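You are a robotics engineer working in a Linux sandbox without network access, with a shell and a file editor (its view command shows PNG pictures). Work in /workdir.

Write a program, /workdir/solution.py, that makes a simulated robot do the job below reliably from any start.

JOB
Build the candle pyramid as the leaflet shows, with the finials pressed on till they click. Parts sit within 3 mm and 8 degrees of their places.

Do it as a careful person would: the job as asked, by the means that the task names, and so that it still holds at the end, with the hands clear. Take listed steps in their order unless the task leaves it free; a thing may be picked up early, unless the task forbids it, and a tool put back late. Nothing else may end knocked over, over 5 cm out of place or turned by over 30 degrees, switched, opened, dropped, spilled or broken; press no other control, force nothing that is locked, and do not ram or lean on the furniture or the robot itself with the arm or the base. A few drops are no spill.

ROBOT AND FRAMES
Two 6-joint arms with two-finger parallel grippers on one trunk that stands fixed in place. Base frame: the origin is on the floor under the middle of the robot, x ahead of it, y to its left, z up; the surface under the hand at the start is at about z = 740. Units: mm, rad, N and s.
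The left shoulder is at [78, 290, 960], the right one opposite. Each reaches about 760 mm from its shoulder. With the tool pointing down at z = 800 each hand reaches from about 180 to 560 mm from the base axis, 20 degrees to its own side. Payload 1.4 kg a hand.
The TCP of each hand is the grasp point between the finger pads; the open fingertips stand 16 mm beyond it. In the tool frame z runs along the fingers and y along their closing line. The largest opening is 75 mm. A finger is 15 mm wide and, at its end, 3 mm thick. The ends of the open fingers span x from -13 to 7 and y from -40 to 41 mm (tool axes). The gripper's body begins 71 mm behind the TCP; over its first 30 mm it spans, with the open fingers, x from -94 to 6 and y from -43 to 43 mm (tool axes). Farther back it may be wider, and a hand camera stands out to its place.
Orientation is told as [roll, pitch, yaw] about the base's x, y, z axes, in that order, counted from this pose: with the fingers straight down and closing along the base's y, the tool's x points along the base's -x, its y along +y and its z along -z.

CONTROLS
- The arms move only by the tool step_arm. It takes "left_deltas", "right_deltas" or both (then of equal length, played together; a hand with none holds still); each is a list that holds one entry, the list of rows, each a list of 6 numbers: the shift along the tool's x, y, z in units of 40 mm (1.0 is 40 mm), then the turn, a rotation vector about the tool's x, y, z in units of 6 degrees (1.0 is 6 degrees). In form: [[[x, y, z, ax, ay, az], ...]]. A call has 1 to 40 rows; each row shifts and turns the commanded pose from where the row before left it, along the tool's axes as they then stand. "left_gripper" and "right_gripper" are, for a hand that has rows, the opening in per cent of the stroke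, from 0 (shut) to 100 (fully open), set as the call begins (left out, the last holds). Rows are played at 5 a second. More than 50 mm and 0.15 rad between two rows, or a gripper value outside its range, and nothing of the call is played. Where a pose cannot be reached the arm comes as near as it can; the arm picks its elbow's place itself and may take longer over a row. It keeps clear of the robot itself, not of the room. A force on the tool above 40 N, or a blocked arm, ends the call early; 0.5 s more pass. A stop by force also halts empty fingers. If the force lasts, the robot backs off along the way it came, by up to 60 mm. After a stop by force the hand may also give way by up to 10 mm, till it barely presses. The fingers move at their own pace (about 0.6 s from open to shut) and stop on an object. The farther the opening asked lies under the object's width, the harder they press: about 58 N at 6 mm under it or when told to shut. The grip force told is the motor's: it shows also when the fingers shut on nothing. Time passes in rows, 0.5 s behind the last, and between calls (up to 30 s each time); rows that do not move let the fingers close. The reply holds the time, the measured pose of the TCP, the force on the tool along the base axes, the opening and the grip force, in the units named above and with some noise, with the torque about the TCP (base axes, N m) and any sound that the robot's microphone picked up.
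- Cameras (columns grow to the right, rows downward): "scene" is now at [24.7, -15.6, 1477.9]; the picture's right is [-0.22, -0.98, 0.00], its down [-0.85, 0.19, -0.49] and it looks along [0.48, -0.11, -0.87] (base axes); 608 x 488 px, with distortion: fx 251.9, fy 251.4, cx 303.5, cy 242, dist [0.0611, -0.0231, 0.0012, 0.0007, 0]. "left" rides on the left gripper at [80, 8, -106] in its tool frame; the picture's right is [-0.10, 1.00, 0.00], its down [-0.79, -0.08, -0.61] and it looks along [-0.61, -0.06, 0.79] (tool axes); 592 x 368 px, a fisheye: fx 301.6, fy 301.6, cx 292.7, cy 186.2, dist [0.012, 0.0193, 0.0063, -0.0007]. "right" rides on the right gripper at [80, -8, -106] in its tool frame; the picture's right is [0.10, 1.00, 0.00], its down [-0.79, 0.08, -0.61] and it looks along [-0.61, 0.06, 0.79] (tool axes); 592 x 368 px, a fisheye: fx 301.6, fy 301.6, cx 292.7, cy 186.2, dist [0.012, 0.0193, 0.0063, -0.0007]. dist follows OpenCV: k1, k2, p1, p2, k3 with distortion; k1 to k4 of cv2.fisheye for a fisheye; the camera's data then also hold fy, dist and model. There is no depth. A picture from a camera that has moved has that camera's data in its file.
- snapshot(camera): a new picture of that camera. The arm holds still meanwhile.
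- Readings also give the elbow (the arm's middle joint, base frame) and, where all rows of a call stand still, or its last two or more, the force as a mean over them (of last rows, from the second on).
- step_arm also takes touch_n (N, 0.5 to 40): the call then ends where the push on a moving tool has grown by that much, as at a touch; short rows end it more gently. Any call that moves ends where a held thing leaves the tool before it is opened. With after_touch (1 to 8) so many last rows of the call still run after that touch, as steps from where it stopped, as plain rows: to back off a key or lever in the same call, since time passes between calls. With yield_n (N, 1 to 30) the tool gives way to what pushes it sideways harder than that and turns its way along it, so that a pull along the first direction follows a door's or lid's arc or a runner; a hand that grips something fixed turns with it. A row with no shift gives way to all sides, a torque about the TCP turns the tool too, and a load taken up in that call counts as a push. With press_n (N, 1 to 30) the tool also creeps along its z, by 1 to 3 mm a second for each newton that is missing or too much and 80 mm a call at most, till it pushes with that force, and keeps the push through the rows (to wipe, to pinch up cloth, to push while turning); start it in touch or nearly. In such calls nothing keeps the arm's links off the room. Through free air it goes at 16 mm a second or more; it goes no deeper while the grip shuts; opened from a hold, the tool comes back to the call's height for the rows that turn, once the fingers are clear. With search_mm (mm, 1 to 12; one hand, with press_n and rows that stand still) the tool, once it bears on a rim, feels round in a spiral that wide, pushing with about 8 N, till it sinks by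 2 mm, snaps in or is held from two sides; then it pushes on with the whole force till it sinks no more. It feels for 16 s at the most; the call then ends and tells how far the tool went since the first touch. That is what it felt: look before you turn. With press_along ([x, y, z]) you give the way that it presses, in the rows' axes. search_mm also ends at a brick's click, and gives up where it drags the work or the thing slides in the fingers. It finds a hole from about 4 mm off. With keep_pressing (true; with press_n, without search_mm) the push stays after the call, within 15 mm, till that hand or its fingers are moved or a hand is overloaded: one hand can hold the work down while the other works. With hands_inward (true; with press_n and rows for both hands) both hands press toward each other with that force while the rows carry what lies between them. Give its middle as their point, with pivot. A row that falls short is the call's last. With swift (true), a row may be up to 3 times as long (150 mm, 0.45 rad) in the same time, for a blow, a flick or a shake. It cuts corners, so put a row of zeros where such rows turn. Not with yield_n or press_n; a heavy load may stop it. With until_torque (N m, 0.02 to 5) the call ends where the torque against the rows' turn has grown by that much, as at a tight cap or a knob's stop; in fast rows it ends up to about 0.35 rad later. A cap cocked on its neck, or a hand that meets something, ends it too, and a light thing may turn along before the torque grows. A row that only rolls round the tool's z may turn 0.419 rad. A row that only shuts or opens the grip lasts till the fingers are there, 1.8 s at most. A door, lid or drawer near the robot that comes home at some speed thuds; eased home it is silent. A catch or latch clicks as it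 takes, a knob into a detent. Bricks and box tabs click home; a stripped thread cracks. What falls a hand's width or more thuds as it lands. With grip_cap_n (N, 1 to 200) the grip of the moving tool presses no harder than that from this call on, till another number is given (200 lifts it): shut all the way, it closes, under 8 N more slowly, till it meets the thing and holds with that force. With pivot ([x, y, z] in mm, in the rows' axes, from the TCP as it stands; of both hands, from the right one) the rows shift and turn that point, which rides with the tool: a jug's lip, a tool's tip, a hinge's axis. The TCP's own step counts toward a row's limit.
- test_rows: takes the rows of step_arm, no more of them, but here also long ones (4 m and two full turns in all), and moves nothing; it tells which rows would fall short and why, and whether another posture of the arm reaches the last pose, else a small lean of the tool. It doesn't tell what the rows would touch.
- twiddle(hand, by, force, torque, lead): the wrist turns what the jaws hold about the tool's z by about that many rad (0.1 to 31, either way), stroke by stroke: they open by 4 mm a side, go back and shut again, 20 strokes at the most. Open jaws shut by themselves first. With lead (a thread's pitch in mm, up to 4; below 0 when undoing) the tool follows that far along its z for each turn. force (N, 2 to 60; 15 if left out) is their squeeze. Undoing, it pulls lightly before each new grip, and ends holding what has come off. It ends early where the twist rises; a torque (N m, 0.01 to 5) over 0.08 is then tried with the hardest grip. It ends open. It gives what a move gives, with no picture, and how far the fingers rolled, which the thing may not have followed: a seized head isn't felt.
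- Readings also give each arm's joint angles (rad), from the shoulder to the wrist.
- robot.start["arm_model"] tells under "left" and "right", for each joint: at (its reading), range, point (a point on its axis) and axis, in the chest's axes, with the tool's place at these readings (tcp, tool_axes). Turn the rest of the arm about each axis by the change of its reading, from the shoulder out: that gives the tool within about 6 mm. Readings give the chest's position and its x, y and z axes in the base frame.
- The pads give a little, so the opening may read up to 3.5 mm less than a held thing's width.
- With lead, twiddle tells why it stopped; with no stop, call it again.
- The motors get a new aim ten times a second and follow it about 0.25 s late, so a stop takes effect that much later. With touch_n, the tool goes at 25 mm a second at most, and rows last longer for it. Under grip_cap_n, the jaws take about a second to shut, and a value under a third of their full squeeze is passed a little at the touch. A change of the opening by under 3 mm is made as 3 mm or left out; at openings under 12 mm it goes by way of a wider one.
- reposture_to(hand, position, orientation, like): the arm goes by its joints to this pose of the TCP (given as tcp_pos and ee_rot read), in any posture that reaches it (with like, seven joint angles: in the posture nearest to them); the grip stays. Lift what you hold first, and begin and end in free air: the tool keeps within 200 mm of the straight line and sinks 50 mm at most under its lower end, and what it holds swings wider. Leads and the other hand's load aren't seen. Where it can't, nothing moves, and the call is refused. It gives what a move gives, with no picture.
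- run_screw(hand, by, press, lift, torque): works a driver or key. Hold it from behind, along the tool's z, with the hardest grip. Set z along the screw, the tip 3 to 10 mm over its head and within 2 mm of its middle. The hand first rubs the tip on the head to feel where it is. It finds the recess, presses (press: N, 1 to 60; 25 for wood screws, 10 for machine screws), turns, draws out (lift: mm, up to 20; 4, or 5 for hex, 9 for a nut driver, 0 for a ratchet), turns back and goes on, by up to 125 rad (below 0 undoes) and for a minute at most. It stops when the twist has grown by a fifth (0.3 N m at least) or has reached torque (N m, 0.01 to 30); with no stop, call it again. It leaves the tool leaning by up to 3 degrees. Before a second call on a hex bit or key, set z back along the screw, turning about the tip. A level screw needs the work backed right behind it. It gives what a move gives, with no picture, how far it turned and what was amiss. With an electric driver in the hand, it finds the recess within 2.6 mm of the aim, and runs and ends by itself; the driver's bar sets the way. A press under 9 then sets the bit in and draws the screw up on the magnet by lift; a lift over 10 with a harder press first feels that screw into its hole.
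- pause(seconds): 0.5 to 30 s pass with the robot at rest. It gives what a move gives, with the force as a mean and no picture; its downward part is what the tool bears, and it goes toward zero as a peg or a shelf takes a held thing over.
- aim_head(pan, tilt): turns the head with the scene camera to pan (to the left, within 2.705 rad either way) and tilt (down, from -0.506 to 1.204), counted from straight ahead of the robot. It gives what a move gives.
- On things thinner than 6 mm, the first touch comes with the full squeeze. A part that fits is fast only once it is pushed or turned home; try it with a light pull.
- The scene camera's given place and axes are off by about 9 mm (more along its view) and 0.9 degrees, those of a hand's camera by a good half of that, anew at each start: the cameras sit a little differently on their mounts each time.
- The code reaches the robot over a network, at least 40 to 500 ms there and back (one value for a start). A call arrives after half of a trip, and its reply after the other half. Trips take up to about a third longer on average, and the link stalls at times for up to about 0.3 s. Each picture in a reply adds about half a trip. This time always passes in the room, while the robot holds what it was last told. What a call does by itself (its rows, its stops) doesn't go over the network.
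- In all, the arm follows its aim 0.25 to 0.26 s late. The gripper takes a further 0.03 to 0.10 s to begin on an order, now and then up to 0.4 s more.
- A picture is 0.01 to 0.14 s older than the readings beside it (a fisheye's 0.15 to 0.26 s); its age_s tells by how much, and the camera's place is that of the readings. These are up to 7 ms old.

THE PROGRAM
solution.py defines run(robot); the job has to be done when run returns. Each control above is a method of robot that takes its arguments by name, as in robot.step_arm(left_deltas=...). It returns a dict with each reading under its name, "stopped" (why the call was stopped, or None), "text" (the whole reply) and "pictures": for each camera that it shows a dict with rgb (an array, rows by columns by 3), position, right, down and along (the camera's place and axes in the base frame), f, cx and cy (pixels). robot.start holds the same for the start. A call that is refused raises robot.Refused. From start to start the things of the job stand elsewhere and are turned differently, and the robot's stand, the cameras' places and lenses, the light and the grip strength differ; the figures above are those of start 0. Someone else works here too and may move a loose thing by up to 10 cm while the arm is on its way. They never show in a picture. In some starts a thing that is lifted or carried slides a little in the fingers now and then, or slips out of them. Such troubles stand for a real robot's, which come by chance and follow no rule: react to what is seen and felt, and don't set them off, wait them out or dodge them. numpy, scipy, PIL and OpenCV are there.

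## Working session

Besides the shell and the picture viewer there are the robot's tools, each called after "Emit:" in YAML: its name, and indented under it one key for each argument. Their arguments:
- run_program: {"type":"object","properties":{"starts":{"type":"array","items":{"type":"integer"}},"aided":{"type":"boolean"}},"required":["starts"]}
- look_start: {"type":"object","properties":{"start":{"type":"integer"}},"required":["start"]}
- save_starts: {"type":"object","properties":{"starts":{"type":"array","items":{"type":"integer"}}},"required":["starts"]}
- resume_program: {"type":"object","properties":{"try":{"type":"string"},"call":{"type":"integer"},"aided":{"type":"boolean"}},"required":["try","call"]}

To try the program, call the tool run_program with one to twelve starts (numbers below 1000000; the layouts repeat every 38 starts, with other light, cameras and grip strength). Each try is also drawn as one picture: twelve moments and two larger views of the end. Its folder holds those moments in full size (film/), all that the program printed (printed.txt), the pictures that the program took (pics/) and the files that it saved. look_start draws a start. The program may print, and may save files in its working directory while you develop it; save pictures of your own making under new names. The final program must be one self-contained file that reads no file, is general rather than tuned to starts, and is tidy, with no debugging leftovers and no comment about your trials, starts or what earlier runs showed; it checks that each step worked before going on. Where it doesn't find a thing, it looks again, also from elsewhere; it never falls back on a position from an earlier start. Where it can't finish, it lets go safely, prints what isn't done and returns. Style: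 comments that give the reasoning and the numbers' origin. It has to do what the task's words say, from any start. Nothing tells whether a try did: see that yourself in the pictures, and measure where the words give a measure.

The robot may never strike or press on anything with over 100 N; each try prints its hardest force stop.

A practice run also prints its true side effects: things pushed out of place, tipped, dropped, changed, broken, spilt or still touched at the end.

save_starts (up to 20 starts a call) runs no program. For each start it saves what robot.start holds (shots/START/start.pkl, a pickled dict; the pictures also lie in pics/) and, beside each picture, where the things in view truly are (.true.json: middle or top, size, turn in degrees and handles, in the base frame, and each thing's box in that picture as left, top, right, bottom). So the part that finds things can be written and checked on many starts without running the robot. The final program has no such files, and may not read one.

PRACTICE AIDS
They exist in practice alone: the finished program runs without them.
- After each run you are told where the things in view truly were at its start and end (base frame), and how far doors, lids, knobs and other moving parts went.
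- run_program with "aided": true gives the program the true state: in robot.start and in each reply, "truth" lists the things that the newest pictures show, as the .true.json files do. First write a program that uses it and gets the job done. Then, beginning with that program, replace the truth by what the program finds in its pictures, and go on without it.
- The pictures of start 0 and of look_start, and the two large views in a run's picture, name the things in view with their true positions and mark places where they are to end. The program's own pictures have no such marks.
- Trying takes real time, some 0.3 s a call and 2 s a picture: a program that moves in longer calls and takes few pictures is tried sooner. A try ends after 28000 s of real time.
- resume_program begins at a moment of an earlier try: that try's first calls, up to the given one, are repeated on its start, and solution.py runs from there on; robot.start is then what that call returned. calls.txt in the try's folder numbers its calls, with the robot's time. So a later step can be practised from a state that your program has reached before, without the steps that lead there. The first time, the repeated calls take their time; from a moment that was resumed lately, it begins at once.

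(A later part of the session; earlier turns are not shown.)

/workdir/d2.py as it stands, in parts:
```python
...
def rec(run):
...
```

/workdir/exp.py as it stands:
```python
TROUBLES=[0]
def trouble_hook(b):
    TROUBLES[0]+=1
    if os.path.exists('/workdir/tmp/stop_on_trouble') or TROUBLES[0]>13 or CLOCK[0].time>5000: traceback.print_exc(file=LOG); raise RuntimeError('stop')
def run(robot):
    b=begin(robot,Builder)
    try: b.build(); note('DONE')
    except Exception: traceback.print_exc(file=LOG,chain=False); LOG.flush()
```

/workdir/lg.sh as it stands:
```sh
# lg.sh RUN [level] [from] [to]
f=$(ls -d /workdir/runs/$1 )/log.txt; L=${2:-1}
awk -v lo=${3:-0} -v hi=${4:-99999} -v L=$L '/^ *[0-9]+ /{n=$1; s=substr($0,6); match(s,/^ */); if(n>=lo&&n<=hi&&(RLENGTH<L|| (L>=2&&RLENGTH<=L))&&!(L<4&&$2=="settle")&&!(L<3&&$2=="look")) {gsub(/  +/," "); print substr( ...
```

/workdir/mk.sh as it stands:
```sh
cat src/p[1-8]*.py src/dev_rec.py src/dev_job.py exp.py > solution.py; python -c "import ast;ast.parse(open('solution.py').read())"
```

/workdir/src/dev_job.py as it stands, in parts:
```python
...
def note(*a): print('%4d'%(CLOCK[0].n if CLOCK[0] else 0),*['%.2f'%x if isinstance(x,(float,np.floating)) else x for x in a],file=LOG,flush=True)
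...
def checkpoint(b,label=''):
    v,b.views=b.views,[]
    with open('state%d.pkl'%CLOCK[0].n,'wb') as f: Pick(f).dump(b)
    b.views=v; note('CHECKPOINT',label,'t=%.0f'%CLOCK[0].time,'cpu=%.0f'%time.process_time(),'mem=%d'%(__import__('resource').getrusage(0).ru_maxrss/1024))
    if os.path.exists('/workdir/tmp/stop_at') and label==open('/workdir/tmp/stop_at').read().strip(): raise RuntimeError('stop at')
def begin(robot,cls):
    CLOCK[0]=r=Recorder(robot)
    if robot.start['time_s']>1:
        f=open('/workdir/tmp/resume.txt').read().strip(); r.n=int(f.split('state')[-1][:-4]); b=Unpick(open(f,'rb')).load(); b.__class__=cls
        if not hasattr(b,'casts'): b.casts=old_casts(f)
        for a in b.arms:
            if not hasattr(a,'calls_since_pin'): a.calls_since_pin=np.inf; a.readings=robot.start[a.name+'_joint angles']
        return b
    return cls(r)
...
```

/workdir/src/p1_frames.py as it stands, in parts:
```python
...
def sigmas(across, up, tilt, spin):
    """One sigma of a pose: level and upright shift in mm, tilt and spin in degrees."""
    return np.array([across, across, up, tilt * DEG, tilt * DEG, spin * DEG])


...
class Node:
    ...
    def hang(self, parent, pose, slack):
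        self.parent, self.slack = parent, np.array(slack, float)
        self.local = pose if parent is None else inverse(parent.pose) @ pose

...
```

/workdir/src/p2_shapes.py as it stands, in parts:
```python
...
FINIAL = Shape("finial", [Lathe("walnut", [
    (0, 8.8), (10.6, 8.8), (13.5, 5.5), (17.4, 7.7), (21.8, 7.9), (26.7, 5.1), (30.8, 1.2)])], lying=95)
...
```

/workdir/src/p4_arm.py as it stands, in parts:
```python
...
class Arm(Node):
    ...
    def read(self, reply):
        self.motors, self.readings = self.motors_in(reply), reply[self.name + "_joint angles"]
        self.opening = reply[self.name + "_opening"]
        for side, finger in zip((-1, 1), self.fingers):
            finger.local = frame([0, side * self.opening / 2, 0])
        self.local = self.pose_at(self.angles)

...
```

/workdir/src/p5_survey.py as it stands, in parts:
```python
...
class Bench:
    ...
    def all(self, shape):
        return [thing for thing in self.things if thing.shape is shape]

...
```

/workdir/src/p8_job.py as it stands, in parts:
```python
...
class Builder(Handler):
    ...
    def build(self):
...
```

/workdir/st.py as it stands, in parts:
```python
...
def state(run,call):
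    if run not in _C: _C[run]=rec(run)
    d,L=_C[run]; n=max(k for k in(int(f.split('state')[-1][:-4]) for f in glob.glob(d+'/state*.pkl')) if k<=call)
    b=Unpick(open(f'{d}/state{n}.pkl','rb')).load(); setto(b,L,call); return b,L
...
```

```bash
cd /workdir && cp exp.py tmp/exp_plain.py && python - <<'EOF'
s=open('exp.py').read()
s=s.replace("    try: b.build()","""    if robot.start['time_s']>1:
        f=min((f for f in b.all(FINIAL) if f.foot is not None),key=lambda f:np.linalg.norm((f.place-b.arms[1].place)[:2]))
        note('UNSEAT',f.place,b.arms[1].place); f.hang(None,f.pose,sigmas(1,2.5,1.5,1)); f.foot=None; f.clicked=False; f.presses=1
        checkpoint(b,'x')
    try: b.build()""")
open('exp.py','w').write(s)
EOF
echo /workdir/runs/044_start84/state1189.pkl > tmp/resume.txt; echo finial > tmp/stop_at; bash mk.sh; bash lg.sh 044_start84 2 1130 1190 | grep -v "pin"; python - <<'EOF'
exec(open('/workdir/st.py').read())
b,L=state('044_start84',1189); print([f.place for f in b.all(FINIAL)],[a.place for a in b.arms])
EOF
cp tmp/exp_plain.py /tmp/e.py
```

```text
1138 HEARD snap None
1144 RESULT [-0.01 -0.02 -0.02] 0.59
1144 fallen tr42 tr42 tr42 tr42 pi42 pi42 pi42 pi42 ca42 ca42 ca42 ca42
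1145 CHECKPOINT finial t=2437 cpu=589 mem=355
1145 FETCH finial for [ 508.57 -118.12 879.44] cost 7.88
1145 pick [ 599.36 -315.71 748.34] tilt 95 right 3.26 [ 0.5 -0.06 -0.87]
1159 deliver SEAT [ 508.72 -118.13 894.84] 6.80 [ 0.03 0.9 -0.43]
1182 HEARD snap stopped in row 4 (right hand): the arm was blocked (hand on something outside); the commanded pose is now the measured one
1183 HEARD pop None
1188 RESULT [ 0.13 -0.12 0.54] 0.70
1188 fallen tr42 tr42 tr42 tr42 pi42 pi42 pi56 pi42 ca42 ca42 ca42 ca42
1189 CHECKPOINT finial t=2529 cpu=597 mem=355
1189 FETCH finial for [470.17 -45.5 880.01] cost 16.89
1189 pick [652.52 77.8 748.41] tilt 95 left 7.67 [ 0.72 -0.26 -0.64]
[array([581.04, -79.59, 878.85]), array([665.07,  68.98, 749.75]), array([542.65,  -7.11, 879.39]), array([ 508.76, -118.12,  880.15])] [array([289.29, 493.33, 995.7 ]), array([ 500.02, -132.07,  920.47])]
```

Emit:
resume_program:
  try: "044_start84"
  call: 1189
  aided: true

```text
start 84: the program ran to its end; ended at 2574 s after 23 calls; force stops 0; side effects: none; picture: runs/045_start84/film.png
truly, at the start (base frame, mm): pyramid base middle [545.0, 10.0, 755.0], turned -90.0 degrees; maple turntable middle [481.0, -190.0, 753.0], turned -85.0 degrees; cherry crown middle [634.0, -235.0, 752.0], turned -109.0 degrees; fan shaft middle [358.0, -134.0, 825.0], turned -90.0 degrees; vane wheel middle [622.0, 227.0, 763.0], turned -95.0 degrees; maple pillar middle [408.0, 320.0, 822.0], turned -93.0 degrees; turned tree middle [307.0, -22.0, 767.0], turned 74.0 degrees; red candle middle [354.0, 323.0, 780.0], turned -93.0 degrees; maple pillar middle [405.0, 272.0, 822.0], turned -93.0 degrees; turned tree middle [417.0, -101.0, 767.0], turned 111.0 degrees; red candle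 middle [352.0, 275.0, 780.0], turned -93.0 degrees; maple pillar middle [403.0, 224.0, 822.0], turned -93.0 degrees; turned tree middle [321.0, -89.0, 767.0], turned -30.0 degrees; red candle middle [349.0, 227.0, 780.0], turned -93.0 degrees; maple pillar middle [401.0, 176.0, 822.0], turned -93.0 degrees; turned tree middle [371.0, -307.0, 767.0], turned -177.0 degrees
truly, at the end (base frame, mm): pyramid base middle [520.0, -75.0, 755.0], turned -63.0 degrees; maple turntable middle [520.0, -75.0, 776.0], turned -67.0 degrees; cherry crown middle [520.0, -75.0, 883.0], turned -63.0 degrees; fan shaft middle [358.0, -134.0, 825.0], turned -90.0 degrees; maple pillar middle [465.0, -57.0, 818.0], turned -141.0 degrees; turned tree middle [531.0, -103.0, 791.0], turned 2.0 degrees; maple pillar middle [502.0, -130.0, 819.0], turned -136.0 degrees; turned tree middle [508.0, -48.0, 791.0], turned 163.0 degrees; red candle middle [449.0, -111.0, 796.0], turned -84.0 degrees; maple pillar middle [538.0, -20.0, 819.0], turned -118.0 degrees; turned tree middle [492.0, -87.0, 791.0], turned 49.0 degrees; red candle middle [484.0, -4.0, 796.0], turned -75.0 degrees; maple pillar middle [575.0, -93.0, 818.0], turned -144.0 degrees; turned tree middle [547.0, -64.0, 791.0], turned -152.0 degrees; red candle middle [556.0, -146.0, 796.0], turned -81.0 degrees; walnut finial middle [538.0, -21.0, 895.0], turned 130.0 degrees
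```

```bash
cd /workdir; cut -c1-170 runs/045_start84/log.txt; python - <<'EOF'
exec(open('/workdir/st.py').read())
d,L=rec('045_start84')
for i,(n,k,r) in enumerate(L):
    T=[(t['centre'],t['tilt']) for t in r.get('truth') or [] if 'finial' in t['name'] and t['centre'][2]>880]
    if T: print(i,T)
EOF
```

```text
1189 UNSEAT [ 508.76 -118.12  880.15] [ 505.32 -127.53  921.61]
1189 CHECKPOINT x t=2529 cpu=4 mem=107
1189   pick [ 508.94 -118.18  895.55] tilt 1 left 1.56 [ 0.61 -0.54 -0.58]
1191   pin right [-1.79  0.27  0.56 -3.55 -0.36  1.97] None
1196     settle 3 [0.39 0.68 1.56] [-0.33  0.6  -0.62]
1198   look 1 fi80 arm [ 0.9 -5.6 -0.5]
1202     settle 4 [ 0.97  1.23 -1.05] [-0.06 -0.05 -0.28]
1204   look 2 ba69 fi76 arm [-0.   3.3  0. ]
1204     settle 0 [-0.11 -1.12  0.29] [ 0.   -0.51 -0.28]
1204    at grasp [ 0.11  1.12 -0.29]
1205    opening 16.60 18.00 [10.36 -1.54 14.99]
1206    push 4 [-1.47 -1.96 -2.08]
1207  HEARD snap None
1207    push 8 [-3.86 -2.79 -5.49]
1212   look 3 ba73 cr68 pi85 fi85 arm [ 0.3  0.  -0.1]
1212 RESULT [0.01 0.   0.03] 0.83
1212   fallen tr42 tr42 tr42 tr42 pi42 pi42 pi42 pi42 ca42 ca42 ca42 ca42
1212 CHECKPOINT finial t=2573 cpu=6 mem=215
Traceback (most recent call last):
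  File "solution.py", line 2725, in run
    try: b.build(); note('DONE')
         ~~~~~~~^^
  File "solution.py", line 2213, in build
    if not self.persist():
           ~~~~~~~~~~~~^^
  File "solution.py", line 2272, in persist
    return self.advance(attempt < 5)
           ~~~~~~~~~~~~^^^^^^^^^^^^^
  File "solution.py", line 2229, in advance
    checkpoint(self, step[0].name)  #DEV
    ~~~~~~~~~~^^^^^^^^^^^^^^^^^^^^
  File "solution.py", line 2702, in checkpoint
    if os.path.exists('/workdir/tmp/stop_at') and label==open('/workdir/tmp/stop_at').read().strip(): raise RuntimeError('stop at')
                                                                                                      ^^^^^^^^^^^^^^^^^^^^^^^^^^^^^
RuntimeError: stop at
```

```bash
cd /workdir && cp tmp/exp_plain.py exp.py && rm -f tmp/stop_at && cat fin.py && python fin.py; awk 'length>130{n++} length>120{m++} END{print n, m, NR}' solution.py; cat src/p1*.py; sed -n 1,221p src/p2*.py
```

```text
"""Builds the final solution.py: drops #DEV lines; a '#DEV-' guard also dedents its body."""
import glob,ast
out,guard=[],None
for l in ''.join(open(f).read() for f in sorted(glob.glob('/workdir/src/p*.py'))).split('\n'):
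    ind=len(l)-len(l.lstrip())
    if guard is not None and l.strip() and ind<=guard: guard=None
    if l.endswith('#DEV-'): guard=ind
    elif not l.endswith('#DEV'): out.append(l[4:] if guard is not None else l)
s='\n'.join(out); ast.parse(s); open('/workdir/solution.py','w').write(s); print(len(out),'lines; longest',max(map(len,out)))
2636 lines; longest 148
10 64 2635
"""Builds the candle pyramid in the order of its leaflet.

The arms are soft and their readings are off by degrees, while the fits leave about a
millimetre. So the program first calibrates each arm on the pyramid's base, keeps a model
of every part, and lines each part up with its seat by fitting both outlines in the
pictures of the hands. Lengths are in mm and angles in rad, unless a name says degrees.
"""
import contextlib
import functools
import itertools
import re

import cv2
import numpy as np
from scipy import ndimage
from scipy.optimize import least_squares
from scipy.spatial import ConvexHull, cKDTree
from scipy.spatial.transform import Rotation

TABLE = 740.0
UP = np.array([0.0, 0.0, 1.0])
DEG = np.pi / 180


class Trouble(Exception):
    """A step did not work; the text says what was seen or felt."""


class Changed(Trouble):
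    """Something on the bench is no longer where it was."""


# ---------------------------------------------------------------- frames

# Most of these take one pose or a whole array of them.

def frame(position=(0, 0, 0), rotation=np.eye(3)):
    pose = np.zeros(np.broadcast_shapes(np.shape(position)[:-1], rotation.shape[:-2]) + (4, 4))
    pose[..., :3, :3], pose[..., :3, 3], pose[..., 3, 3] = rotation, position, 1
    return pose


def turn(vector):
    return cv2.Rodrigues(np.array(vector, float))[0]


def turn_in_plane(i, j, angle):
    rotation = np.zeros(np.shape(angle) + (3, 3)) + np.eye(3)
    rotation[..., i, i] = rotation[..., j, j] = np.cos(angle)
    rotation[..., j, i], rotation[..., i, j] = np.sin(angle), -np.sin(angle)
    return rotation


def turn_x(angle):
    return turn_in_plane(1, 2, angle)


def turn_y(angle):
    return turn_in_plane(2, 0, angle)


def turn_z(angle):
    return turn_in_plane(0, 1, angle)


def turn_vector(rotation):
    return Rotation.from_matrix(rotation).as_rotvec()


def turn_between(a, b):
    """The shortest turn that takes direction a to direction b."""
    axis = np.cross(a, b)
    sine = np.linalg.norm(axis)
    return turn(axis / (sine + 1e-12) * np.arctan2(sine, a @ b))


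def twist(vector):
    return frame(vector[:3], turn(vector[3:]))


def twist_of(pose):
    return np.concatenate([pose[..., :3, 3], turn_vector(pose[..., :3, :3])], -1)


def inverse(pose):
    back = pose[..., :3, :3].swapaxes(-1, -2)
    return frame(-(back @ pose[..., :3, 3:])[..., 0], back)


def moved(pose, points):
    """The points under one pose, or a list of points under each of many poses."""
    shift = pose[:3, 3] if pose.ndim == 2 else pose[..., None, :3, 3]
    return points @ pose[..., :3, :3].swapaxes(-1, -2) + shift


def shifted(pose, shift):
    return frame(pose[..., :3, 3] + shift, pose[..., :3, :3])


def adjoint(pose):
    """Takes a small twist from a pose's own axes to those that the pose is given in."""
    rotation = pose[:3, :3]
    return np.block([[rotation, np.cross(pose[:3, 3], rotation.T).T], [np.zeros((3, 3)), rotation]])


def unit(vectors):
    return vectors / (np.linalg.norm(vectors, axis=-1, keepdims=True) + 1e-12)


def level(angle):
    """The level direction (or directions) of that bearing."""
    return np.stack([np.cos(angle), np.sin(angle), 0 * angle], -1)


def bearing(vector):
    return np.arctan2(vector[..., 1], vector[..., 0])


def wrapped(angle, period=2 * np.pi):
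    return (angle + period / 2) % period - period / 2


def tilt_of(pose):
    return np.arccos(np.clip(pose[2, 2], -1, 1))


def attitude(heading, lean):
    """Tool axes with a level closing line and the fingers leaning toward the heading."""
    return turn_z(heading) @ turn_y(-lean) @ np.diag([-1.0, 1.0, -1.0])


def sigmas(across, up, tilt, spin):
    """One sigma of a pose: level and upright shift in mm, tilt and spin in degrees."""
    return np.array([across, across, up, tilt * DEG, tilt * DEG, spin * DEG])


FIXED = np.zeros(6)


class Node:
    """A pose within its parent's, with the slack (one sigma, parent's axes) that a look may take up."""

    def __init__(self, local, slack, parent=None):
        self.local, self.slack, self.parent = local, np.array(slack, float), parent

    @property
    def pose(self):
        return self.local if self.parent is None else self.parent.pose @ self.local

    @property
    def place(self):
        return self.pose[:3, 3].copy()

    def chain(self):
        return [self] + (self.parent.chain() if self.parent else [])

    def hang(self, parent, pose, slack):
        self.parent, self.slack = parent, np.array(slack, float)
        self.local = pose if parent is None else inverse(parent.pose) @ pose

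    def adjust(self, step):
        self.local = frame(self.local[:3, 3] + step[:3], turn(step[3:]) @ self.local[:3, :3])

    def slack_frame(self):
        return frame(self.place, self.parent.pose[:3, :3] if self.parent else np.eye(3))


# ---------------------------------------------------------------- shapes

# Each colour as log(red / green), log(blue / green) and log(brightness), counted from the
# bench's green, then the spread of each. They were sampled on the parts in pictures.
COLOURS = {
    "bench": (0.00, 0.00, -0.15, 0.05, 0.06, 0.55),
    "maple": (0.24, -0.08, 0.40, 0.05, 0.06, 0.40),
    "beech": (0.32, -0.14, 0.30, 0.05, 0.06, 0.40),
    "cherry": (0.59, -0.19, 0.00, 0.10, 0.08, 0.40),
    "walnut": (0.34, -0.04, -0.30, 0.08, 0.06, 0.35),
    "red": (1.05, 0.00, -0.25, 0.20, 0.12, 0.45),
    "fir": (-0.24, -0.28, -0.25, 0.12, 0.10, 0.45),
    "brass": (0.40, -0.48, -0.15, 0.09, 0.18, 0.50),
    "steel": (0.19, 0.02, -0.05, 0.05, 0.07, 0.50),
    "hand": (0.17, 0.08, -0.50, 0.07, 0.07, 0.50),
    "paper": (0.19, 0.07, 0.80, 0.04, 0.06, 0.30),
    "grey": (0.12, 0.16, 0.10, 0.04, 0.05, 0.30),
}
COLOUR_NAMES = list(COLOURS)


class Lathe:
    """A turned solid, upright at (x, y), from its profile of (height, radius) pairs."""

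    def __init__(self, colour, profile, at=(0, 0)):
        self.colour, self.at = colour, np.array([at[0], at[1], 0.0])
        closed = np.array([(profile[0][0], 0)] + profile + [(profile[-1][0], 0)], float)
        self.z, self.r = closed.T
        self.rise, self.flare = np.diff(self.z), np.diff(self.r)
        self.walls = np.flatnonzero(self.rise > 0)

    def shifted(self, shift):
        return Lathe(self.colour, list(zip(self.z + shift[2], self.r))[1:-1], self.at + shift)

    def outline(self, eye, spacing):
        """Points of the outline as seen from the eye, with tangents and outward directions."""
        eye = eye - self.at
        normals = unit(np.c_[self.rise, -self.flare])
        for i in self.walls:
            # Rays graze a cone where cos(angle from the eye) = its radius at eye level / distance.
            cosine = (self.r[i] + self.flare[i] / self.rise[i] * (eye[2] - self.z[i])) / np.hypot(*eye[:2])
            count = round(np.hypot(self.rise[i], self.flare[i]) / spacing)
            if abs(cosine) < 1 and count:
                share = (np.arange(count)[:, None] + 0.5) / count
                for out in level(bearing(eye) + np.arccos(cosine) * np.array([-1, 1])):
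                    along = out * self.flare[i] + UP * self.rise[i]
                    yield self.at + out * self.r[i] + UP * self.z[i] + share * along, along, out
        for i in range(1, len(self.z) - 1):
            below, above = normals[i - 1], normals[i]
            if below[0] * above[1] - below[1] * above[0] > 0.05:
                out = ring_directions(self.r[i], spacing)
                points = out * self.r[i] + UP * self.z[i]
                sight = np.c_[((eye - points) * out).sum(1), eye[2] - points[:, 2]]
                rim = (sight @ below) * (sight @ above) < 0
                mean = below + above
                yield self.at + points[rim], np.cross(UP, out[rim]), out[rim] * mean[0] + UP * mean[1]

    def hides(self, points, eye, margin):
        """Which of the points lie behind or in the solid, grown by the margin."""
        i = self.walls
        start, ray = (points - self.at)[:, None], (eye - points)[:, None] + 1e-9
        pad = max(margin, -0.05)
        ends = np.stack([self.z[i] - pad - start[..., 2], self.z[i + 1] + pad - start[..., 2]]) / ray[..., 2]
        first, last = np.maximum(ends.min(0), 0), np.minimum(ends.max(0), 1)
        slope = self.flare[i] / self.rise[i]
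        radius, growth = self.r[i] + margin + slope * (start[..., 2] - self.z[i]), slope * ray[..., 2]
        a = (ray[..., :2] ** 2).sum(-1) - growth ** 2
        b = (start * ray)[..., :2].sum(-1) - radius * growth
        t = np.stack([first, last, np.clip(-b / (a + 1e-9), first, last)])
        widest = np.maximum(self.r[i], self.r[i + 1]) + margin
        off_axis = np.hypot(start[..., 0] + t * ray[..., 0], start[..., 1] + t * ray[..., 1])
        return ((off_axis < np.minimum(radius + t * growth, widest)).any(0) & (first < last)).any(1)

    def distance(self, points):
        x, y, z = (points - self.at).T
        out, up = np.hypot(x, y)[:, None] - self.r[:-1], z[:, None] - self.z[:-1]
        share = np.clip((out * self.flare + up * self.rise) / (self.flare ** 2 + self.rise ** 2), 0, 1)
        inside = np.hypot(x, y) < np.interp(z, self.z, self.r, 0, 0)
        return np.hypot(out - share * self.flare, up - share * self.rise).min(1) * (1 - 2 * inside)

    def skin(self, spacing):
        heights = np.unique(np.r_[self.z, np.arange(self.z[0], self.z[-1], spacing)])
        rings = list(zip(self.z, self.r)) + list(zip(heights, np.interp(heights, self.z, self.r)))
        rings += [(self.z[0], r) for r in np.arange(spacing, self.r[1], spacing)]
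        return self.at + np.vstack([ring_directions(r, spacing, 6) * r + UP * z for z, r in set(rings)])


def ring_directions(radius, spacing, fewest=14):
    count = int(np.clip(2 * np.pi * radius / spacing, fewest, 90))
    return level(np.arange(count) * 2 * np.pi / count)


class Block:
    """The convex solid around some corners. Each seam lists corners where it merges into another."""

    def __init__(self, colour, corners, seams=()):
        self.colour, self.corners = colour, np.array(corners, float)
        hull = ConvexHull(self.corners)
        self.normals, self.offsets, self.faces = hull.equations[:, :3], hull.equations[:, 3], hull.simplices
        edges = [(f, g, *np.delete(self.faces[f], k)) for (f, k), g in np.ndenumerate(hull.neighbors) if f < g]
        self.edges = np.array([edge for edge in edges if not any(set(edge[2:]) <= set(seam) for seam in seams)])

    def outline(self, eye, spacing):
        facing = self.normals @ eye + self.offsets > 0
        for f, g, a, b in self.edges[facing[self.edges[:, 0]] != facing[self.edges[:, 1]]]:
            along = self.corners[b] - self.corners[a]
            count = round(np.linalg.norm(along) / spacing / 2)
            share = (np.arange(count)[:, None] + 0.5) / max(count, 1)
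            yield self.corners[a] + share * along, along, self.normals[f] + self.normals[g]

    def hides(self, points, eye, margin):
        height = points @ self.normals.T + self.offsets - margin
        rate = (eye - points) @ self.normals.T + 1e-12
        first = np.where(rate < 0, -height / rate, 0).max(1).clip(0)
        return first < np.where(rate > 0, -height / rate, 1).min(1).clip(None, 1)

    def distance(self, points):
        return (points @ self.normals.T + self.offsets).max(1)

    def skin(self, spacing):
        points = []
        for a, b, c in self.corners[self.faces]:
            n = int(2 * max(np.linalg.norm([b - a, c - a], axis=1)) / spacing) + 1
            points += [a + (b - a) * i / n + (c - a) * j / n for i in range(n + 1) for j in range(n + 1 - i)]
        points = np.array(points)
        return np.r_[self.corners, points[np.unique(points // spacing, axis=0, return_index=True)[1]]]


def box(colour, xs, ys, zs):
    return Block(colour, list(itertools.product(xs, ys, zs)))


class Hole:
    """The mouth of a hole in a level face of the given colour."""

    def __init__(self, colour, centre, radius):
        self.colour, self.centre, self.radius = colour, np.array(centre, float), radius

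    def outline(self, eye, spacing):
        if unit(eye - self.centre)[2] > 0.25:
            out = ring_directions(self.radius, spacing)
            yield self.centre + out * self.radius, np.cross(UP, out), -out


class Shape:
    """Solids and holes in a part's own frame: the origin under its foot, z along its axis.

    It looks the same so many times (repeats) in a turn about z, or at any angle if that is 0.
    If it can lie on its side, lying is how many degrees its axis then is from upright.
    """

    def __init__(self, name, solids, holes=(), repeats=0, lying=0):
        self.name, self.solids, self.holes, self.repeats, self.lying = name, solids, list(holes), repeats, lying * DEG
        self.skins = [solid.skin(np.clip(np.ptp(solid.skin(30.0), axis=0).max() / 20, 2.5, 9)) for solid in solids]
        self.skin = np.vstack(self.skins)
        self.height = self.skin[:, 2].max()
        self.radius = np.hypot(*self.skin[:, :2].T).max()
        self.middle = (self.skin.min(0) + self.skin.max(0)) / 2
        self.reach = np.linalg.norm(self.skin - self.middle, axis=1).max()
        self.is_small = self.reach < 35

    def outline(self, eye, spacing):
        """Rows of point, tangent, outward direction and the number of the colour inside."""
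        rows = [np.zeros((0, 10))]
        for piece in self.solids + self.holes:
            for vectors in piece.outline(eye, spacing):
                colour = np.full((len(vectors[0]), 1), COLOUR_NAMES.index(piece.colour))
                rows.append(np.hstack([*np.broadcast_arrays(*vectors), colour]))
        rows = np.vstack(rows)
        return rows[~self.hides(rows[:, :3], eye, -0.3)]

    def hides(self, points, eye, margin):
        return np.any([solid.hides(points, eye, margin) for solid in self.solids], axis=0)

    def distance(self, points):
        return np.min([solid.distance(points) for solid in self.solids], axis=0)

    def resting(self, tilt=0.0, height=0.0):
        """Its pose at that tilt on a level face, with its middle over the origin."""
        rotation = turn_y(tilt)
        return frame([-(rotation @ self.middle)[0], 0, height - (self.skin @ rotation[2]).min()], rotation)

    def rests(self, height=0.0):
        return [self.resting(0, height)] + [self.resting(self.lying, height)] * (self.lying > 0)


def four(radius, degrees, height=0.0):
    return level((degrees + 90 * np.arange(4)) * DEG) * radius + UP * height


def vane(angle):
    outline = [(17, 5.3), (71.4, 17.2), (84.8, 10.1)]
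    corners = np.array([(x, side * y, z) for x, y in outline for side in (-1, 1) for z in (-1, 1)])
    return Block("maple", moved(frame(UP * 14.2, turn_z(angle) @ turn_x(30 * DEG)), corners))


# The parts were measured by fitting these outlines to many close pictures, and with the gripper.
PILLAR_HOLES, CUPS, TREE_HOLES = four(58, 45, 20), four(80, 0, 20), four(30, 0, 8)
PILLAR_FEET, TREE_FEET = PILLAR_HOLES - 12 * UP, TREE_HOLES - 7.4 * UP
BASE = Shape("base", [Lathe("walnut", [(0, 92.5), (1.5, 95), (5.2, 95), (10.3, 91.7), (12.7, 93.7), (19.2, 93.7), (20, 92)]),
                      Lathe("brass", [(20, 15.9), (23.2, 15.9), (23.2, 2.8), (30, 2.8), (31, 2)])]
             + [Lathe("brass", [(20, 10.25), (30.5, 10.25)], cup) for cup in CUPS],
             [Hole("walnut", hole, 5.2) for hole in PILLAR_HOLES], repeats=4)
TURNTABLE = Shape("turntable", [Lathe("maple", [(0, 42.6), (1, 42.9), (7.8, 42.9), (7.8, 8.9), (25.8, 8.9), (26.8, 8.3)])],
                  [Hole("maple", hole, 3.2) for hole in [*TREE_HOLES, UP * 26.8]], repeats=4)
CROWN = Shape("crown", [Lathe("cherry", [(0, 65.1), (6.2, 70.1), (7, 70.1), (9, 68.6), (9, 15.8), (25, 15.8)])],
              [Hole("cherry", hole, 4.2) for hole in four(58, 45, 9)] + [Hole("cherry", UP * 25, 3.5)], repeats=4)
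WHEEL = Shape("vane wheel", [Lathe("cherry", [(0, 16.8), (22.8, 16.8), (26.8, 8.9), (42, 8.9), (46, 6.6)])]
              + [vane(45 * DEG * k) for k in range(8)], repeats=8)
PILLAR = Shape("pillar", [Lathe("maple", [
    (0, 4), (1, 5), (12, 5), (12, 9), (23.1, 9), (27.2, 6.6), (30.1, 8.1), (34.8, 6.4), (46, 8.7), (55.6, 9), (79, 7.2),
    (98.2, 5.9), (102.8, 8), (106.5, 5.8), (110.8, 9), (122, 9), (122, 4), (138, 4), (139, 3)])], lying=90)
CANDLE = Shape("candle", [Lathe("red", [(0, 6.3), (1, 6.95), (57.8, 6.95), (62.2, 4.7), (65.7, 1.1)])], lying=90)
TREE = Shape("tree", [Lathe("maple", [(0, 2.4), (0.7, 3), (7.2, 3)]), Lathe("fir", [
    (7.2, 5.5), (12.4, 10.4), (21.3, 10.4), (28.6, 6.7), (29.5, 9), (40, 4.3), (40.4, 6.4), (54.3, 0.8)])], lying=101)
FINIAL = Shape("finial", [Lathe("walnut", [
    (0, 8.8), (10.6, 8.8), (13.5, 5.5), (17.4, 7.7), (21.8, 7.9), (26.7, 5.1), (30.8, 1.2)])], lying=95)
SHAFT = Shape("fan shaft", [Lathe("steel", [(0, 2.3), (0.8, 2.95), (128.4, 2.95)]),
                            Lathe("walnut", [(128.4, 5.7), (130.4, 7.9), (147.2, 7.9), (148.6, 6.9)]),
                            Lathe("steel", [(148.6, 2.95), (161.2, 2.95), (162, 2.3)])], lying=88)
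WIDE_RACK = Shape("wide rack", [box("beech", (-50.5, 50.5), (-95.7, 95.7), (0, 25))], repeats=2)
```

```bash
cd /workdir && cat src/p3*.py
```

```text
# ---------------------------------------------------------------- pictures

def sample(image, pixels):
    """The image between its pixels, at an array of (column, row) pairs with three axes."""
    return cv2.remap(image, pixels.astype(np.float32), None, cv2.INTER_CUBIC, borderMode=cv2.BORDER_REPLICATE)


def tints_of(rgb):
    red, green, blue = cv2.split(cv2.GaussianBlur(np.float32(rgb), (0, 0), 0.8) + 3)
    return [np.log(red / green), np.log(blue / green), np.log((red + green + blue) / 3)]


def bench_tint(rgb):
    """The bench's tint in a picture that shows much of it. Under any cast it is the greenest of the common ones."""
    tints = np.reshape(tints_of(rgb), (3, -1)).T[::47]
    shares = cKDTree(tints[:, :2]).query_ball_point(tints[:, :2], 0.03, return_length=True) / len(tints)
    common = tints[shares >= min(0.015, shares.max())]
    return np.median(common[np.argsort(common[:, :2].sum(1))[:len(tints) // 50]], 0)


class View(Node):
    """One picture, as a node at its camera. Its screens are the hands, as they stood at the time."""

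    def __init__(self, picture, local, slack, parent=None):
        super().__init__(local, slack, parent)
        self.rgb = np.asarray(picture["rgb"], np.uint8)
        self.size = np.array(self.rgb.shape[1::-1])
        self.focal = np.array([picture["f"], picture.get("fy", picture["f"])])
        self.centre = np.array([picture["cx"], picture["cy"]])
        self.lens, self.fisheye = picture["dist"], picture["model"] == "fisheye"
        self.bench, self.shade, self.screens = picture["bench"], np.zeros((1, 1), np.float32), []
        self.balance()

    def screen_with(self, things):
        self.screens = [Thing(thing.shape, inverse(self.pose) @ thing.pose, FIXED, self) for thing in things]

    def clear_of(self, things):
        """A mask of the pixels that none of the things covers."""
        mask = np.ones(self.rgb.shape[:2], np.uint8)
        for thing in things:
            pose = inverse(self.pose) @ thing.pose
            for points in thing.shape.skins:
                points = moved(pose, points)
                if (points[:, 2] > 0).sum() > 2:
                    cv2.fillConvexPoly(mask, cv2.convexHull(np.int32(self.pixels(points[points[:, 2] > 0]) + 0.5)), 0)
        return cv2.erode(mask, np.ones((5, 5)), borderValue=0)

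    def pixels(self, points):
        """Where points, given in the camera's frame, are in the picture."""
        k = self.lens
        if self.fisheye:
            off_axis = np.hypot(points[..., 0], points[..., 1]) + 1e-9
            angle = np.arctan2(off_axis, points[..., 2]).clip(None, 1.6)
            u = angle ** 2
            flat = points[..., :2] * (angle * np.polyval([*k[::-1], 1], u) / off_axis)[..., None]
        else:
            x, y = np.moveaxis(points[..., :2] / points[..., 2:].clip(1), -1, 0)
            u = (x * x + y * y).clip(None, 3.5)
            gain = np.polyval([k[4], k[1], k[0], 1], u)
            flat = np.stack([x * gain + 2 * k[2] * x * y + k[3] * (u + 2 * x * x),
                             y * gain + 2 * k[3] * x * y + k[2] * (u + 2 * y * y)], -1)
        return flat * self.focal + self.centre

    def project(self, points):
        return self.pixels(moved(inverse(self.pose), points))

    def shows(self, pixels, border=3):
        return ((pixels > border) & (pixels < self.size - 1 - border)).all(-1)

    def tints(self):
        """For each pixel the three numbers of its colour, and how much shade lies on the bench near it."""
        return cv2.merge([*tints_of(self.rgb), cv2.resize(self.shade, self.rgb.shape[1::-1])])

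    def balance(self):
        """Finds the bench's tint in this picture, starting from the camera's usual one, and the shade on it."""
        tints = self.tints()[2::4, 2::4]
        for width in (0.07, 0.05, 0.04):
            near = np.linalg.norm(tints[..., :2] - self.bench[:2], axis=2) < width
            if near.mean() > 0.02:
                self.bench = np.r_[np.median(tints[near, :2], 0), np.percentile(tints[near, 2], 70)]
        near = np.linalg.norm(tints[..., :2] - self.bench[:2], axis=2) < 0.12
        total, weight = (cv2.GaussianBlur(near * value, (0, 0), 2.5) for value in (self.bench[2] - tints[..., 2], 1.0))
        self.shade = np.float32(total / (weight + 0.05)).clip(0)

    def likeness(self, colour, tints=None):
        """How well each pixel goes with the colour, lit or shaded, from 0 to 1."""
        model, tints = np.float32(COLOURS[colour]), self.tints() if tints is None else tints
        off = tints[..., :3] - np.float32(self.bench) - model[:3]
        off[..., 2] += np.clip(-off[..., 2], 0, tints[..., 3])
        return 1 / (1 + (((off / model[3:]) ** 2).sum(-1) / 6) ** 3)

    def contrast(self):
        """Brightness and two colour differences, since shading changes the latter less."""
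        mix = np.float32([[1 / 3, 1 / 3, 1 / 3], [1, -1, 0], [0.35, 0.35, -0.7]])
        return cv2.GaussianBlur(cv2.transform(self.rgb.astype(np.float32), mix), (0, 0), 0.6)


class Fit:
    """Lays a shape's outline over the edges in a picture.

    It leaves the pose in the camera's frame, the information matrix of that pose, and the
    quality: about the share of the outline that has an edge with the right colour inside.
    """
    EDGE_NOISE = 0.7    # px; well over one edge's scatter, as neighbouring points err alike
    SHADED = 165.0      # so near the camera a thing is in the hand's shade
    FEWEST = 12

    def __init__(self, view, shape, guess, covariance, screens):
        self.view, self.shape, self.guess, self.pose, self.screens = view, shape, guess, guess, screens
        self.contrast, self.tints = view.contrast(), view.tints()
        self.covariance = covariance + 1e-10 * np.eye(6)
        self.information, self.pull = np.zeros((6, 6)), np.zeros(6)
        self.quality = 0.0
        if self.draw() and self.search(1.0) > 6 and self.draw():
            self.search(0.25)
        for reach in (3.0, 2.0, 1.5):
            if self.draw():
                self.refine(reach)
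        self.contrast = self.tints = None

    def draw(self):
        """Works out the visible outline in pixels and how a twist of the shape moves it."""
        view, pose = self.view, self.pose
        spacing = 2.5 * np.linalg.norm(moved(pose, self.shape.middle)) / view.focal[0]
        rows = self.shape.outline(inverse(pose)[:3, 3], spacing)
        whole = max(len(rows), 1)
        rows = rows[view.shows(view.pixels(moved(pose, rows[:, :3])))]
        for shape, into in self.screens:
            rows = rows[~shape.hides(moved(into @ pose, rows[:, :3]), into[:3, 3], 1.0)]
        self.count, self.share = len(rows), len(rows) / whole
        points = rows[:, :3]
        self.pixels = view.pixels(moved(pose, points))
        by_shift = (view.pixels(moved(pose, points[:, None] + 0.01 * np.eye(3))) - self.pixels[:, None]) / 0.01
        by_shift = by_shift.transpose(0, 2, 1)
        self.flow = np.concatenate([by_shift, np.cross(points[:, None], by_shift)], -1)
        along, out = (np.einsum("nij,nj->ni", by_shift, rows[:, k:k + 3]) for k in (3, 6))
        across = unit(along[:, ::-1] * [1, -1])
        self.normals = across * np.sign((across * out).sum(1, keepdims=True))
        # Spinning a turned part about its own axis leaves its outline where it is.
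        self.flow[np.abs(np.cross(points, rows[:, 6:9])[:, 2]) < 1e-6, :, 5] = 0
        self.colours, self.worth = rows[:, 9].astype(int), np.ones(self.count)
        if self.shape.is_small:
            # Where a part stands out only against itself, as a tree's tiers do, no clear edge can be expected.
            eye, beside = inverse(pose)[:3, 3], points + unit(rows[:, 6:9])
            self.worth -= 0.8 * self.shape.hides(2 * beside - eye, eye, 0)
        return self.count >= self.FEWEST

    def search(self, scale):
        """Tries many poses, ever closer around the best ones; returns how far in px it looked."""
        pick = slice(None, None, self.count // 160 + 1)
        pixels, normals, colours = self.pixels[pick], self.normals[pick], self.colours[pick]
        root = np.linalg.cholesky(self.covariance) * scale
        flow = self.flow[pick] @ root
        spread, axes = np.linalg.eigh(np.einsum("nij,nik->jk", flow, flow) / len(flow))
        spread, flow = np.sqrt(spread.clip(1e-9)), np.float32(flow @ axes)
        if spread.max() < 0.6:
            return 0
        low = np.maximum(pixels.min(0) - 4 * spread.max() - 8, 0).astype(int)
        high = np.minimum(pixels.max(0) + 4 * spread.max() + 8, self.view.size).astype(int)
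        window = np.s_[low[1]:high[1], low[0]:high[0]]
        contrast = self.contrast[window]
        dx, dy = (cv2.Sobel(contrast, -1, *order, scale=1 / 8) for order in ((1, 0), (0, 1)))
        edges = [self.strength(np.linalg.norm(dx * np.float32(x) + dy * np.float32(y), axis=2), contrast[..., 0])
                 for x, y, _ in level(np.arange(8) * np.pi / 8)]
        edges = [np.maximum(edge - 0.6 * edges[k - 4], 0) for k, edge in enumerate(edges)]
        kinds, kind = np.unique(colours, return_inverse=True)
        fills = [self.view.likeness(COLOUR_NAMES[k], self.tints[window]) for k in kinds]
        slant = np.round(bearing(normals) * 8 / np.pi).astype(int) % 8
        random = np.random.default_rng(0)
        best, blur, width = np.zeros((1, 6)), np.clip(spread.max() / 3, 1, 8), np.full(6, 1.4)
        while blur > 0.6:
            size = np.ones((int(blur) // 2 * 2 + 1,) * 2)
            maps = np.stack([cv2.GaussianBlur(cv2.dilate(edge, size), (0, 0), 0.7 * blur) for edge in edges]
                            + [cv2.GaussianBlur(fill, (0, 0), 0.7 * blur) for fill in fills])

            def read(layer, at):
                at = np.clip(at + np.float32(0.5 - low), 0, np.float32(high - low - 1)).astype(np.int32)
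                return maps[layer, at[..., 1], at[..., 0]].mean(1)

            for _ in range(2):
                tries = np.r_[best, best[random.integers(len(best), size=600)] + random.normal(size=(600, 6)) * width]
                at = np.float32(pixels) + (flow @ np.float32(tries.T)).transpose(2, 0, 1)
                step = np.float32(normals * (1 + 0.6 * blur))
                score = read(slant, at) + 0.8 * read(8 + kind, at - step) - 0.5 * read(8 + kind, at + step)
                best = tries[np.argsort(0.004 * (tries ** 2).sum(1) - score)[:8]]
                width = np.minimum(0.7 * blur / spread, 0.5)
            blur /= 1.8
        self.pose = self.pose @ twist(root @ axes @ (best[0] * (spread > 0.3)))
        return spread.max()

    @staticmethod
    def strength(slope, brightness):
        """From 0 to 1; half at a step per px of about three times the grain."""
        ratio = (slope / (1.5 + 0.03 * brightness)) ** 2
        return ratio / (1 + ratio)

    def refine(self, reach):
        """One robust least-squares step toward the nearest clear edges within the reach (px)."""
        offsets = np.arange(-4.5, 4.6, 0.5)
        spots = self.pixels[:, None] + offsets[:, None] * self.normals[:, None]
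        sideways = (self.normals[:, ::-1] * [1, -1])[:, None]
        strips = np.mean([sample(self.contrast, spots + sideways * s) for s in (-0.9, 0, 0.9)], 0)
        slope = np.linalg.norm(strips[:, 2:] - strips[:, :-2], axis=2)
        before, here, after, offsets = slope[:, :-2], slope[:, 1:-1], slope[:, 2:], offsets[2:-2]
        merit = here * ((here >= before) & (here > after)) * np.exp(-(offsets / reach) ** 2 / 2)
        peak = np.arange(self.count), merit.argmax(1)
        bend = np.minimum(before + after - 2 * here, -1e-6)
        self.gaps = offsets[peak[1]] + ((before - after) / bend)[peak].clip(-1, 1) / 4
        inside = sample(self.tints, (self.pixels + (self.gaps[:, None].clip(-1, 1) - 1.8) * self.normals)[:, None])[:, 0]
        fill = np.zeros(self.count)
        for k in np.unique(self.colours):
            fill[self.colours == k] = self.view.likeness(COLOUR_NAMES[k], inside[self.colours == k])
        under_hand = np.linalg.norm(moved(self.pose, self.shape.middle)) < self.SHADED
        fill += (1 - fill) * (inside[:, 3] - 0.2 + under_hand).clip(0, 0.6)    # deep shade shows little of a colour
        clear = self.strength(here[peak], strips[:, 9, 0]) * (merit[peak] > 0)
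        # A seventh unknown lets the whole outline swell, as blur and gloss make it do.
        rates = np.c_[np.einsum("ni,nij->nj", self.normals, self.flow), np.ones(self.count)]
        prior = np.zeros((7, 7))
        prior[:6, :6], prior[6, 6] = np.linalg.inv(self.covariance), 1 / 0.3 ** 2
        drift, step = np.r_[twist_of(inverse(self.guess) @ self.pose), 0], np.zeros(7)
        for _ in range(4):
            self.weights = clear * (0.3 + 0.7 * fill) / (1 + ((self.gaps - rates @ step) / (0.4 * reach)) ** 4)
            weighted = rates.T * self.weights / self.EDGE_NOISE ** 2
            step = np.linalg.solve(weighted @ rates + prior, weighted @ self.gaps - prior @ drift)
        normal, pull = weighted @ rates, weighted @ (self.gaps - rates[:, :6] @ step[:6])
        swell = normal[:6, 6] / (normal[6, 6] + prior[6, 6])
        self.information, self.pull = normal[:6, :6] - np.outer(swell, normal[6, :6]), pull[:6] - swell * pull[6]
        self.pose = self.pose @ twist(step[:6])
        close = clear / (1 + (self.gaps - rates @ step) ** 4)
        self.quality = np.average(close * (0.25 + 0.75 * fill), weights=self.worth)


def screens_of(view, thing, others):
    """What may hide some of the thing, each shape with the camera's pose in its frame."""
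    eye, sight = view.place, thing.middle - view.place
    screens = []
    for other in others + view.screens:
        middle = other.middle - eye
        share = np.clip(middle @ sight / (sight @ sight), 0, 1)
        near = np.linalg.norm(middle - share * sight) < other.shape.reach + share * thing.shape.reach
        if near and other not in (thing, *thing.members):
            screens.append((other.shape, inverse(other.pose) @ view.pose))
    return screens


def unhidden(points, eye, others):
    """The share of the points that can be seen from the eye."""
    seen, sight = np.ones(len(points), bool), points.mean(0) - eye
    for other in others:
        if np.linalg.norm(np.cross(other.middle - eye, unit(sight))) < other.shape.reach + np.ptp(points, axis=0).max():
            into = inverse(other.pose)
            seen &= ~other.shape.hides(moved(into, points), moved(into, eye), 0.5)
    return seen.mean()


def visible(view, thing, others):
    """The share of the thing that the view should show."""
    points = thing.shape.skin[::len(thing.shape.skin) // 30 + 1]
    points = moved(inverse(view.pose) @ thing.pose, points)
    seen = view.shows(view.pixels(points), 6)
    for shape, into in screens_of(view, thing, others) if seen.any() else ():
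        seen &= ~shape.hides(moved(into, points), into[:3, 3], -0.5)
    return seen.mean()


GOOD = 0.42


def measure(pairs, others):
    """Fits each (view, thing) pair in turn and lets all nodes that they hang on take up the misfit.

    This is a Kalman filter over the nodes' slack. It returns the fits; poor ones change nothing.
    """
    nodes = list(dict.fromkeys(node for view, thing in pairs for node in view.chain() + thing.chain()))
    covariance = np.diag(np.ravel([node.slack for node in nodes]) ** 2)
    fits = []
    for view, thing in pairs:
        into = inverse(thing.pose)
        rates = np.hstack([adjoint(into @ node.slack_frame()) * ((node in thing.chain()) - (node in view.chain()))
                           for node in nodes])
        spread = rates @ covariance @ rates.T
        fit = Fit(view, thing.shape, inverse(into @ view.pose), spread, screens_of(view, thing, others))
        fits.append(fit)
        if fit.quality > GOOD:
            gain = covariance @ rates.T @ np.linalg.inv(np.eye(6) + fit.information @ spread)
            steps = gain @ (fit.information @ twist_of(inverse(fit.guess) @ fit.pose) + fit.pull)
            covariance = covariance - gain @ fit.information @ rates @ covariance
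            covariance = (covariance + covariance.T) / 2
            for node, step in zip(nodes, steps.reshape(-1, 6)):
                node.adjust(step)
    return fits


GRID_STEP = 4.0
GRID = np.stack(np.meshgrid(np.arange(120, 900, GRID_STEP), np.arange(-520, 580, GRID_STEP), TABLE, indexing="ij"), -1)[:, :, 0]


def probes(shape, pose):
    """Points in a posed shape and points beside it, as rows of (point, number of its colour, weight)."""
    random, count = np.random.default_rng(0), max(40, int(shape.reach))
    points = random.uniform(shape.skin.min(0), shape.skin.max(0), (40 * count, 3))
    depths = np.array([solid.distance(points) for solid in shape.solids])
    within = np.flatnonzero(depths.min(0) < 0)[:count]
    colours = np.array([COLOUR_NAMES.index(solid.colour) for solid in shape.solids])[depths.argmin(0)[within]]
    inside, skin = moved(pose, points[within]), moved(pose, shape.skin)
    around = random.uniform(skin.min(0) - 16, skin.max(0) + 16, (15 * count, 3))[:, :2]
    around = around[np.abs(cKDTree(skin[:, :2]).query(around)[0] - 13) < 3][:count]
    nearest = cKDTree(inside[:, :2]).query(around, 8)[1][np.arange(len(around)), np.arange(len(around)) % 8]
    return np.r_[np.c_[inside, colours, np.full(len(inside), 1 / len(inside))],
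                 np.c_[around, inside[nearest, 2], colours[nearest], np.full(len(around), -1 / len(around))]]


class Evidence:
    """How well several pictures agree on a colour in the space over the bench, known things left out."""

    def __init__(self, views, known):
        self.views, self.layers, self.likenesses = views, {}, {}
        self.masks = [np.float32(view.clear_of(view.screens + known)) for view in views]

    def slices(self, colour, height):
        """For each picture, over the grid at that height: the likeness where it is seen, and whether it is."""
        if colour not in self.likenesses:
            self.likenesses[colour] = [cv2.merge([view.likeness(colour) * mask, mask])
                                       for view, mask in zip(self.views, self.masks)]
        return np.array([cv2.remap(image, np.float32(view.project(GRID + UP * height)), None, cv2.INTER_LINEAR)
                         for view, image in zip(self.views, self.likenesses[colour])])

    def layer(self, colour, height):
        if (colour, height) not in self.layers:
            total = self.slices(colour, height).sum(0)
            self.layers[colour, height] = total[..., 0] / (total[..., 1] + 0.1 * len(self.views))
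        return self.layers[colour, height]

    def likely_poses(self, shape, rests):
        """The places where the colours go best with the shape in one of its resting poses, best first."""
        poses, scores = [], []
        for rest in rests:
            period = 360 if tilt_of(rest) > 0.1 else 360 // shape.repeats if shape.repeats == 2 else 1
            rows = probes(shape, rest)
            for rotation in turn_z(np.arange(0, period, 30 if shape.reach < 45 else 10) * DEG):
                cells = np.round(rows[:, :3] @ rotation.T / GRID_STEP).astype(int)[:, :2]
                poses.append(frame(rotation=rotation) @ rest)
                scores.append(sum(np.float32(weight) * np.roll(self.layer(COLOUR_NAMES[int(colour)], 10 * max(round(z / 10), 1) - 1),
                                                   -cell, (0, 1)) for cell, (z, colour, weight) in zip(cells, rows[:, 2:])))
        best, which = np.max(scores, 0), np.argmax(scores, 0)
        peaks = np.argwhere((best == ndimage.maximum_filter(best, 7)) & (best > max(0.1, 0.3 * best.max())))
        return [(best[i, j], shifted(poses[which[i, j]], GRID[i, j])) for i, j in sorted(peaks, key=lambda at: -best[tuple(at)])]
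```

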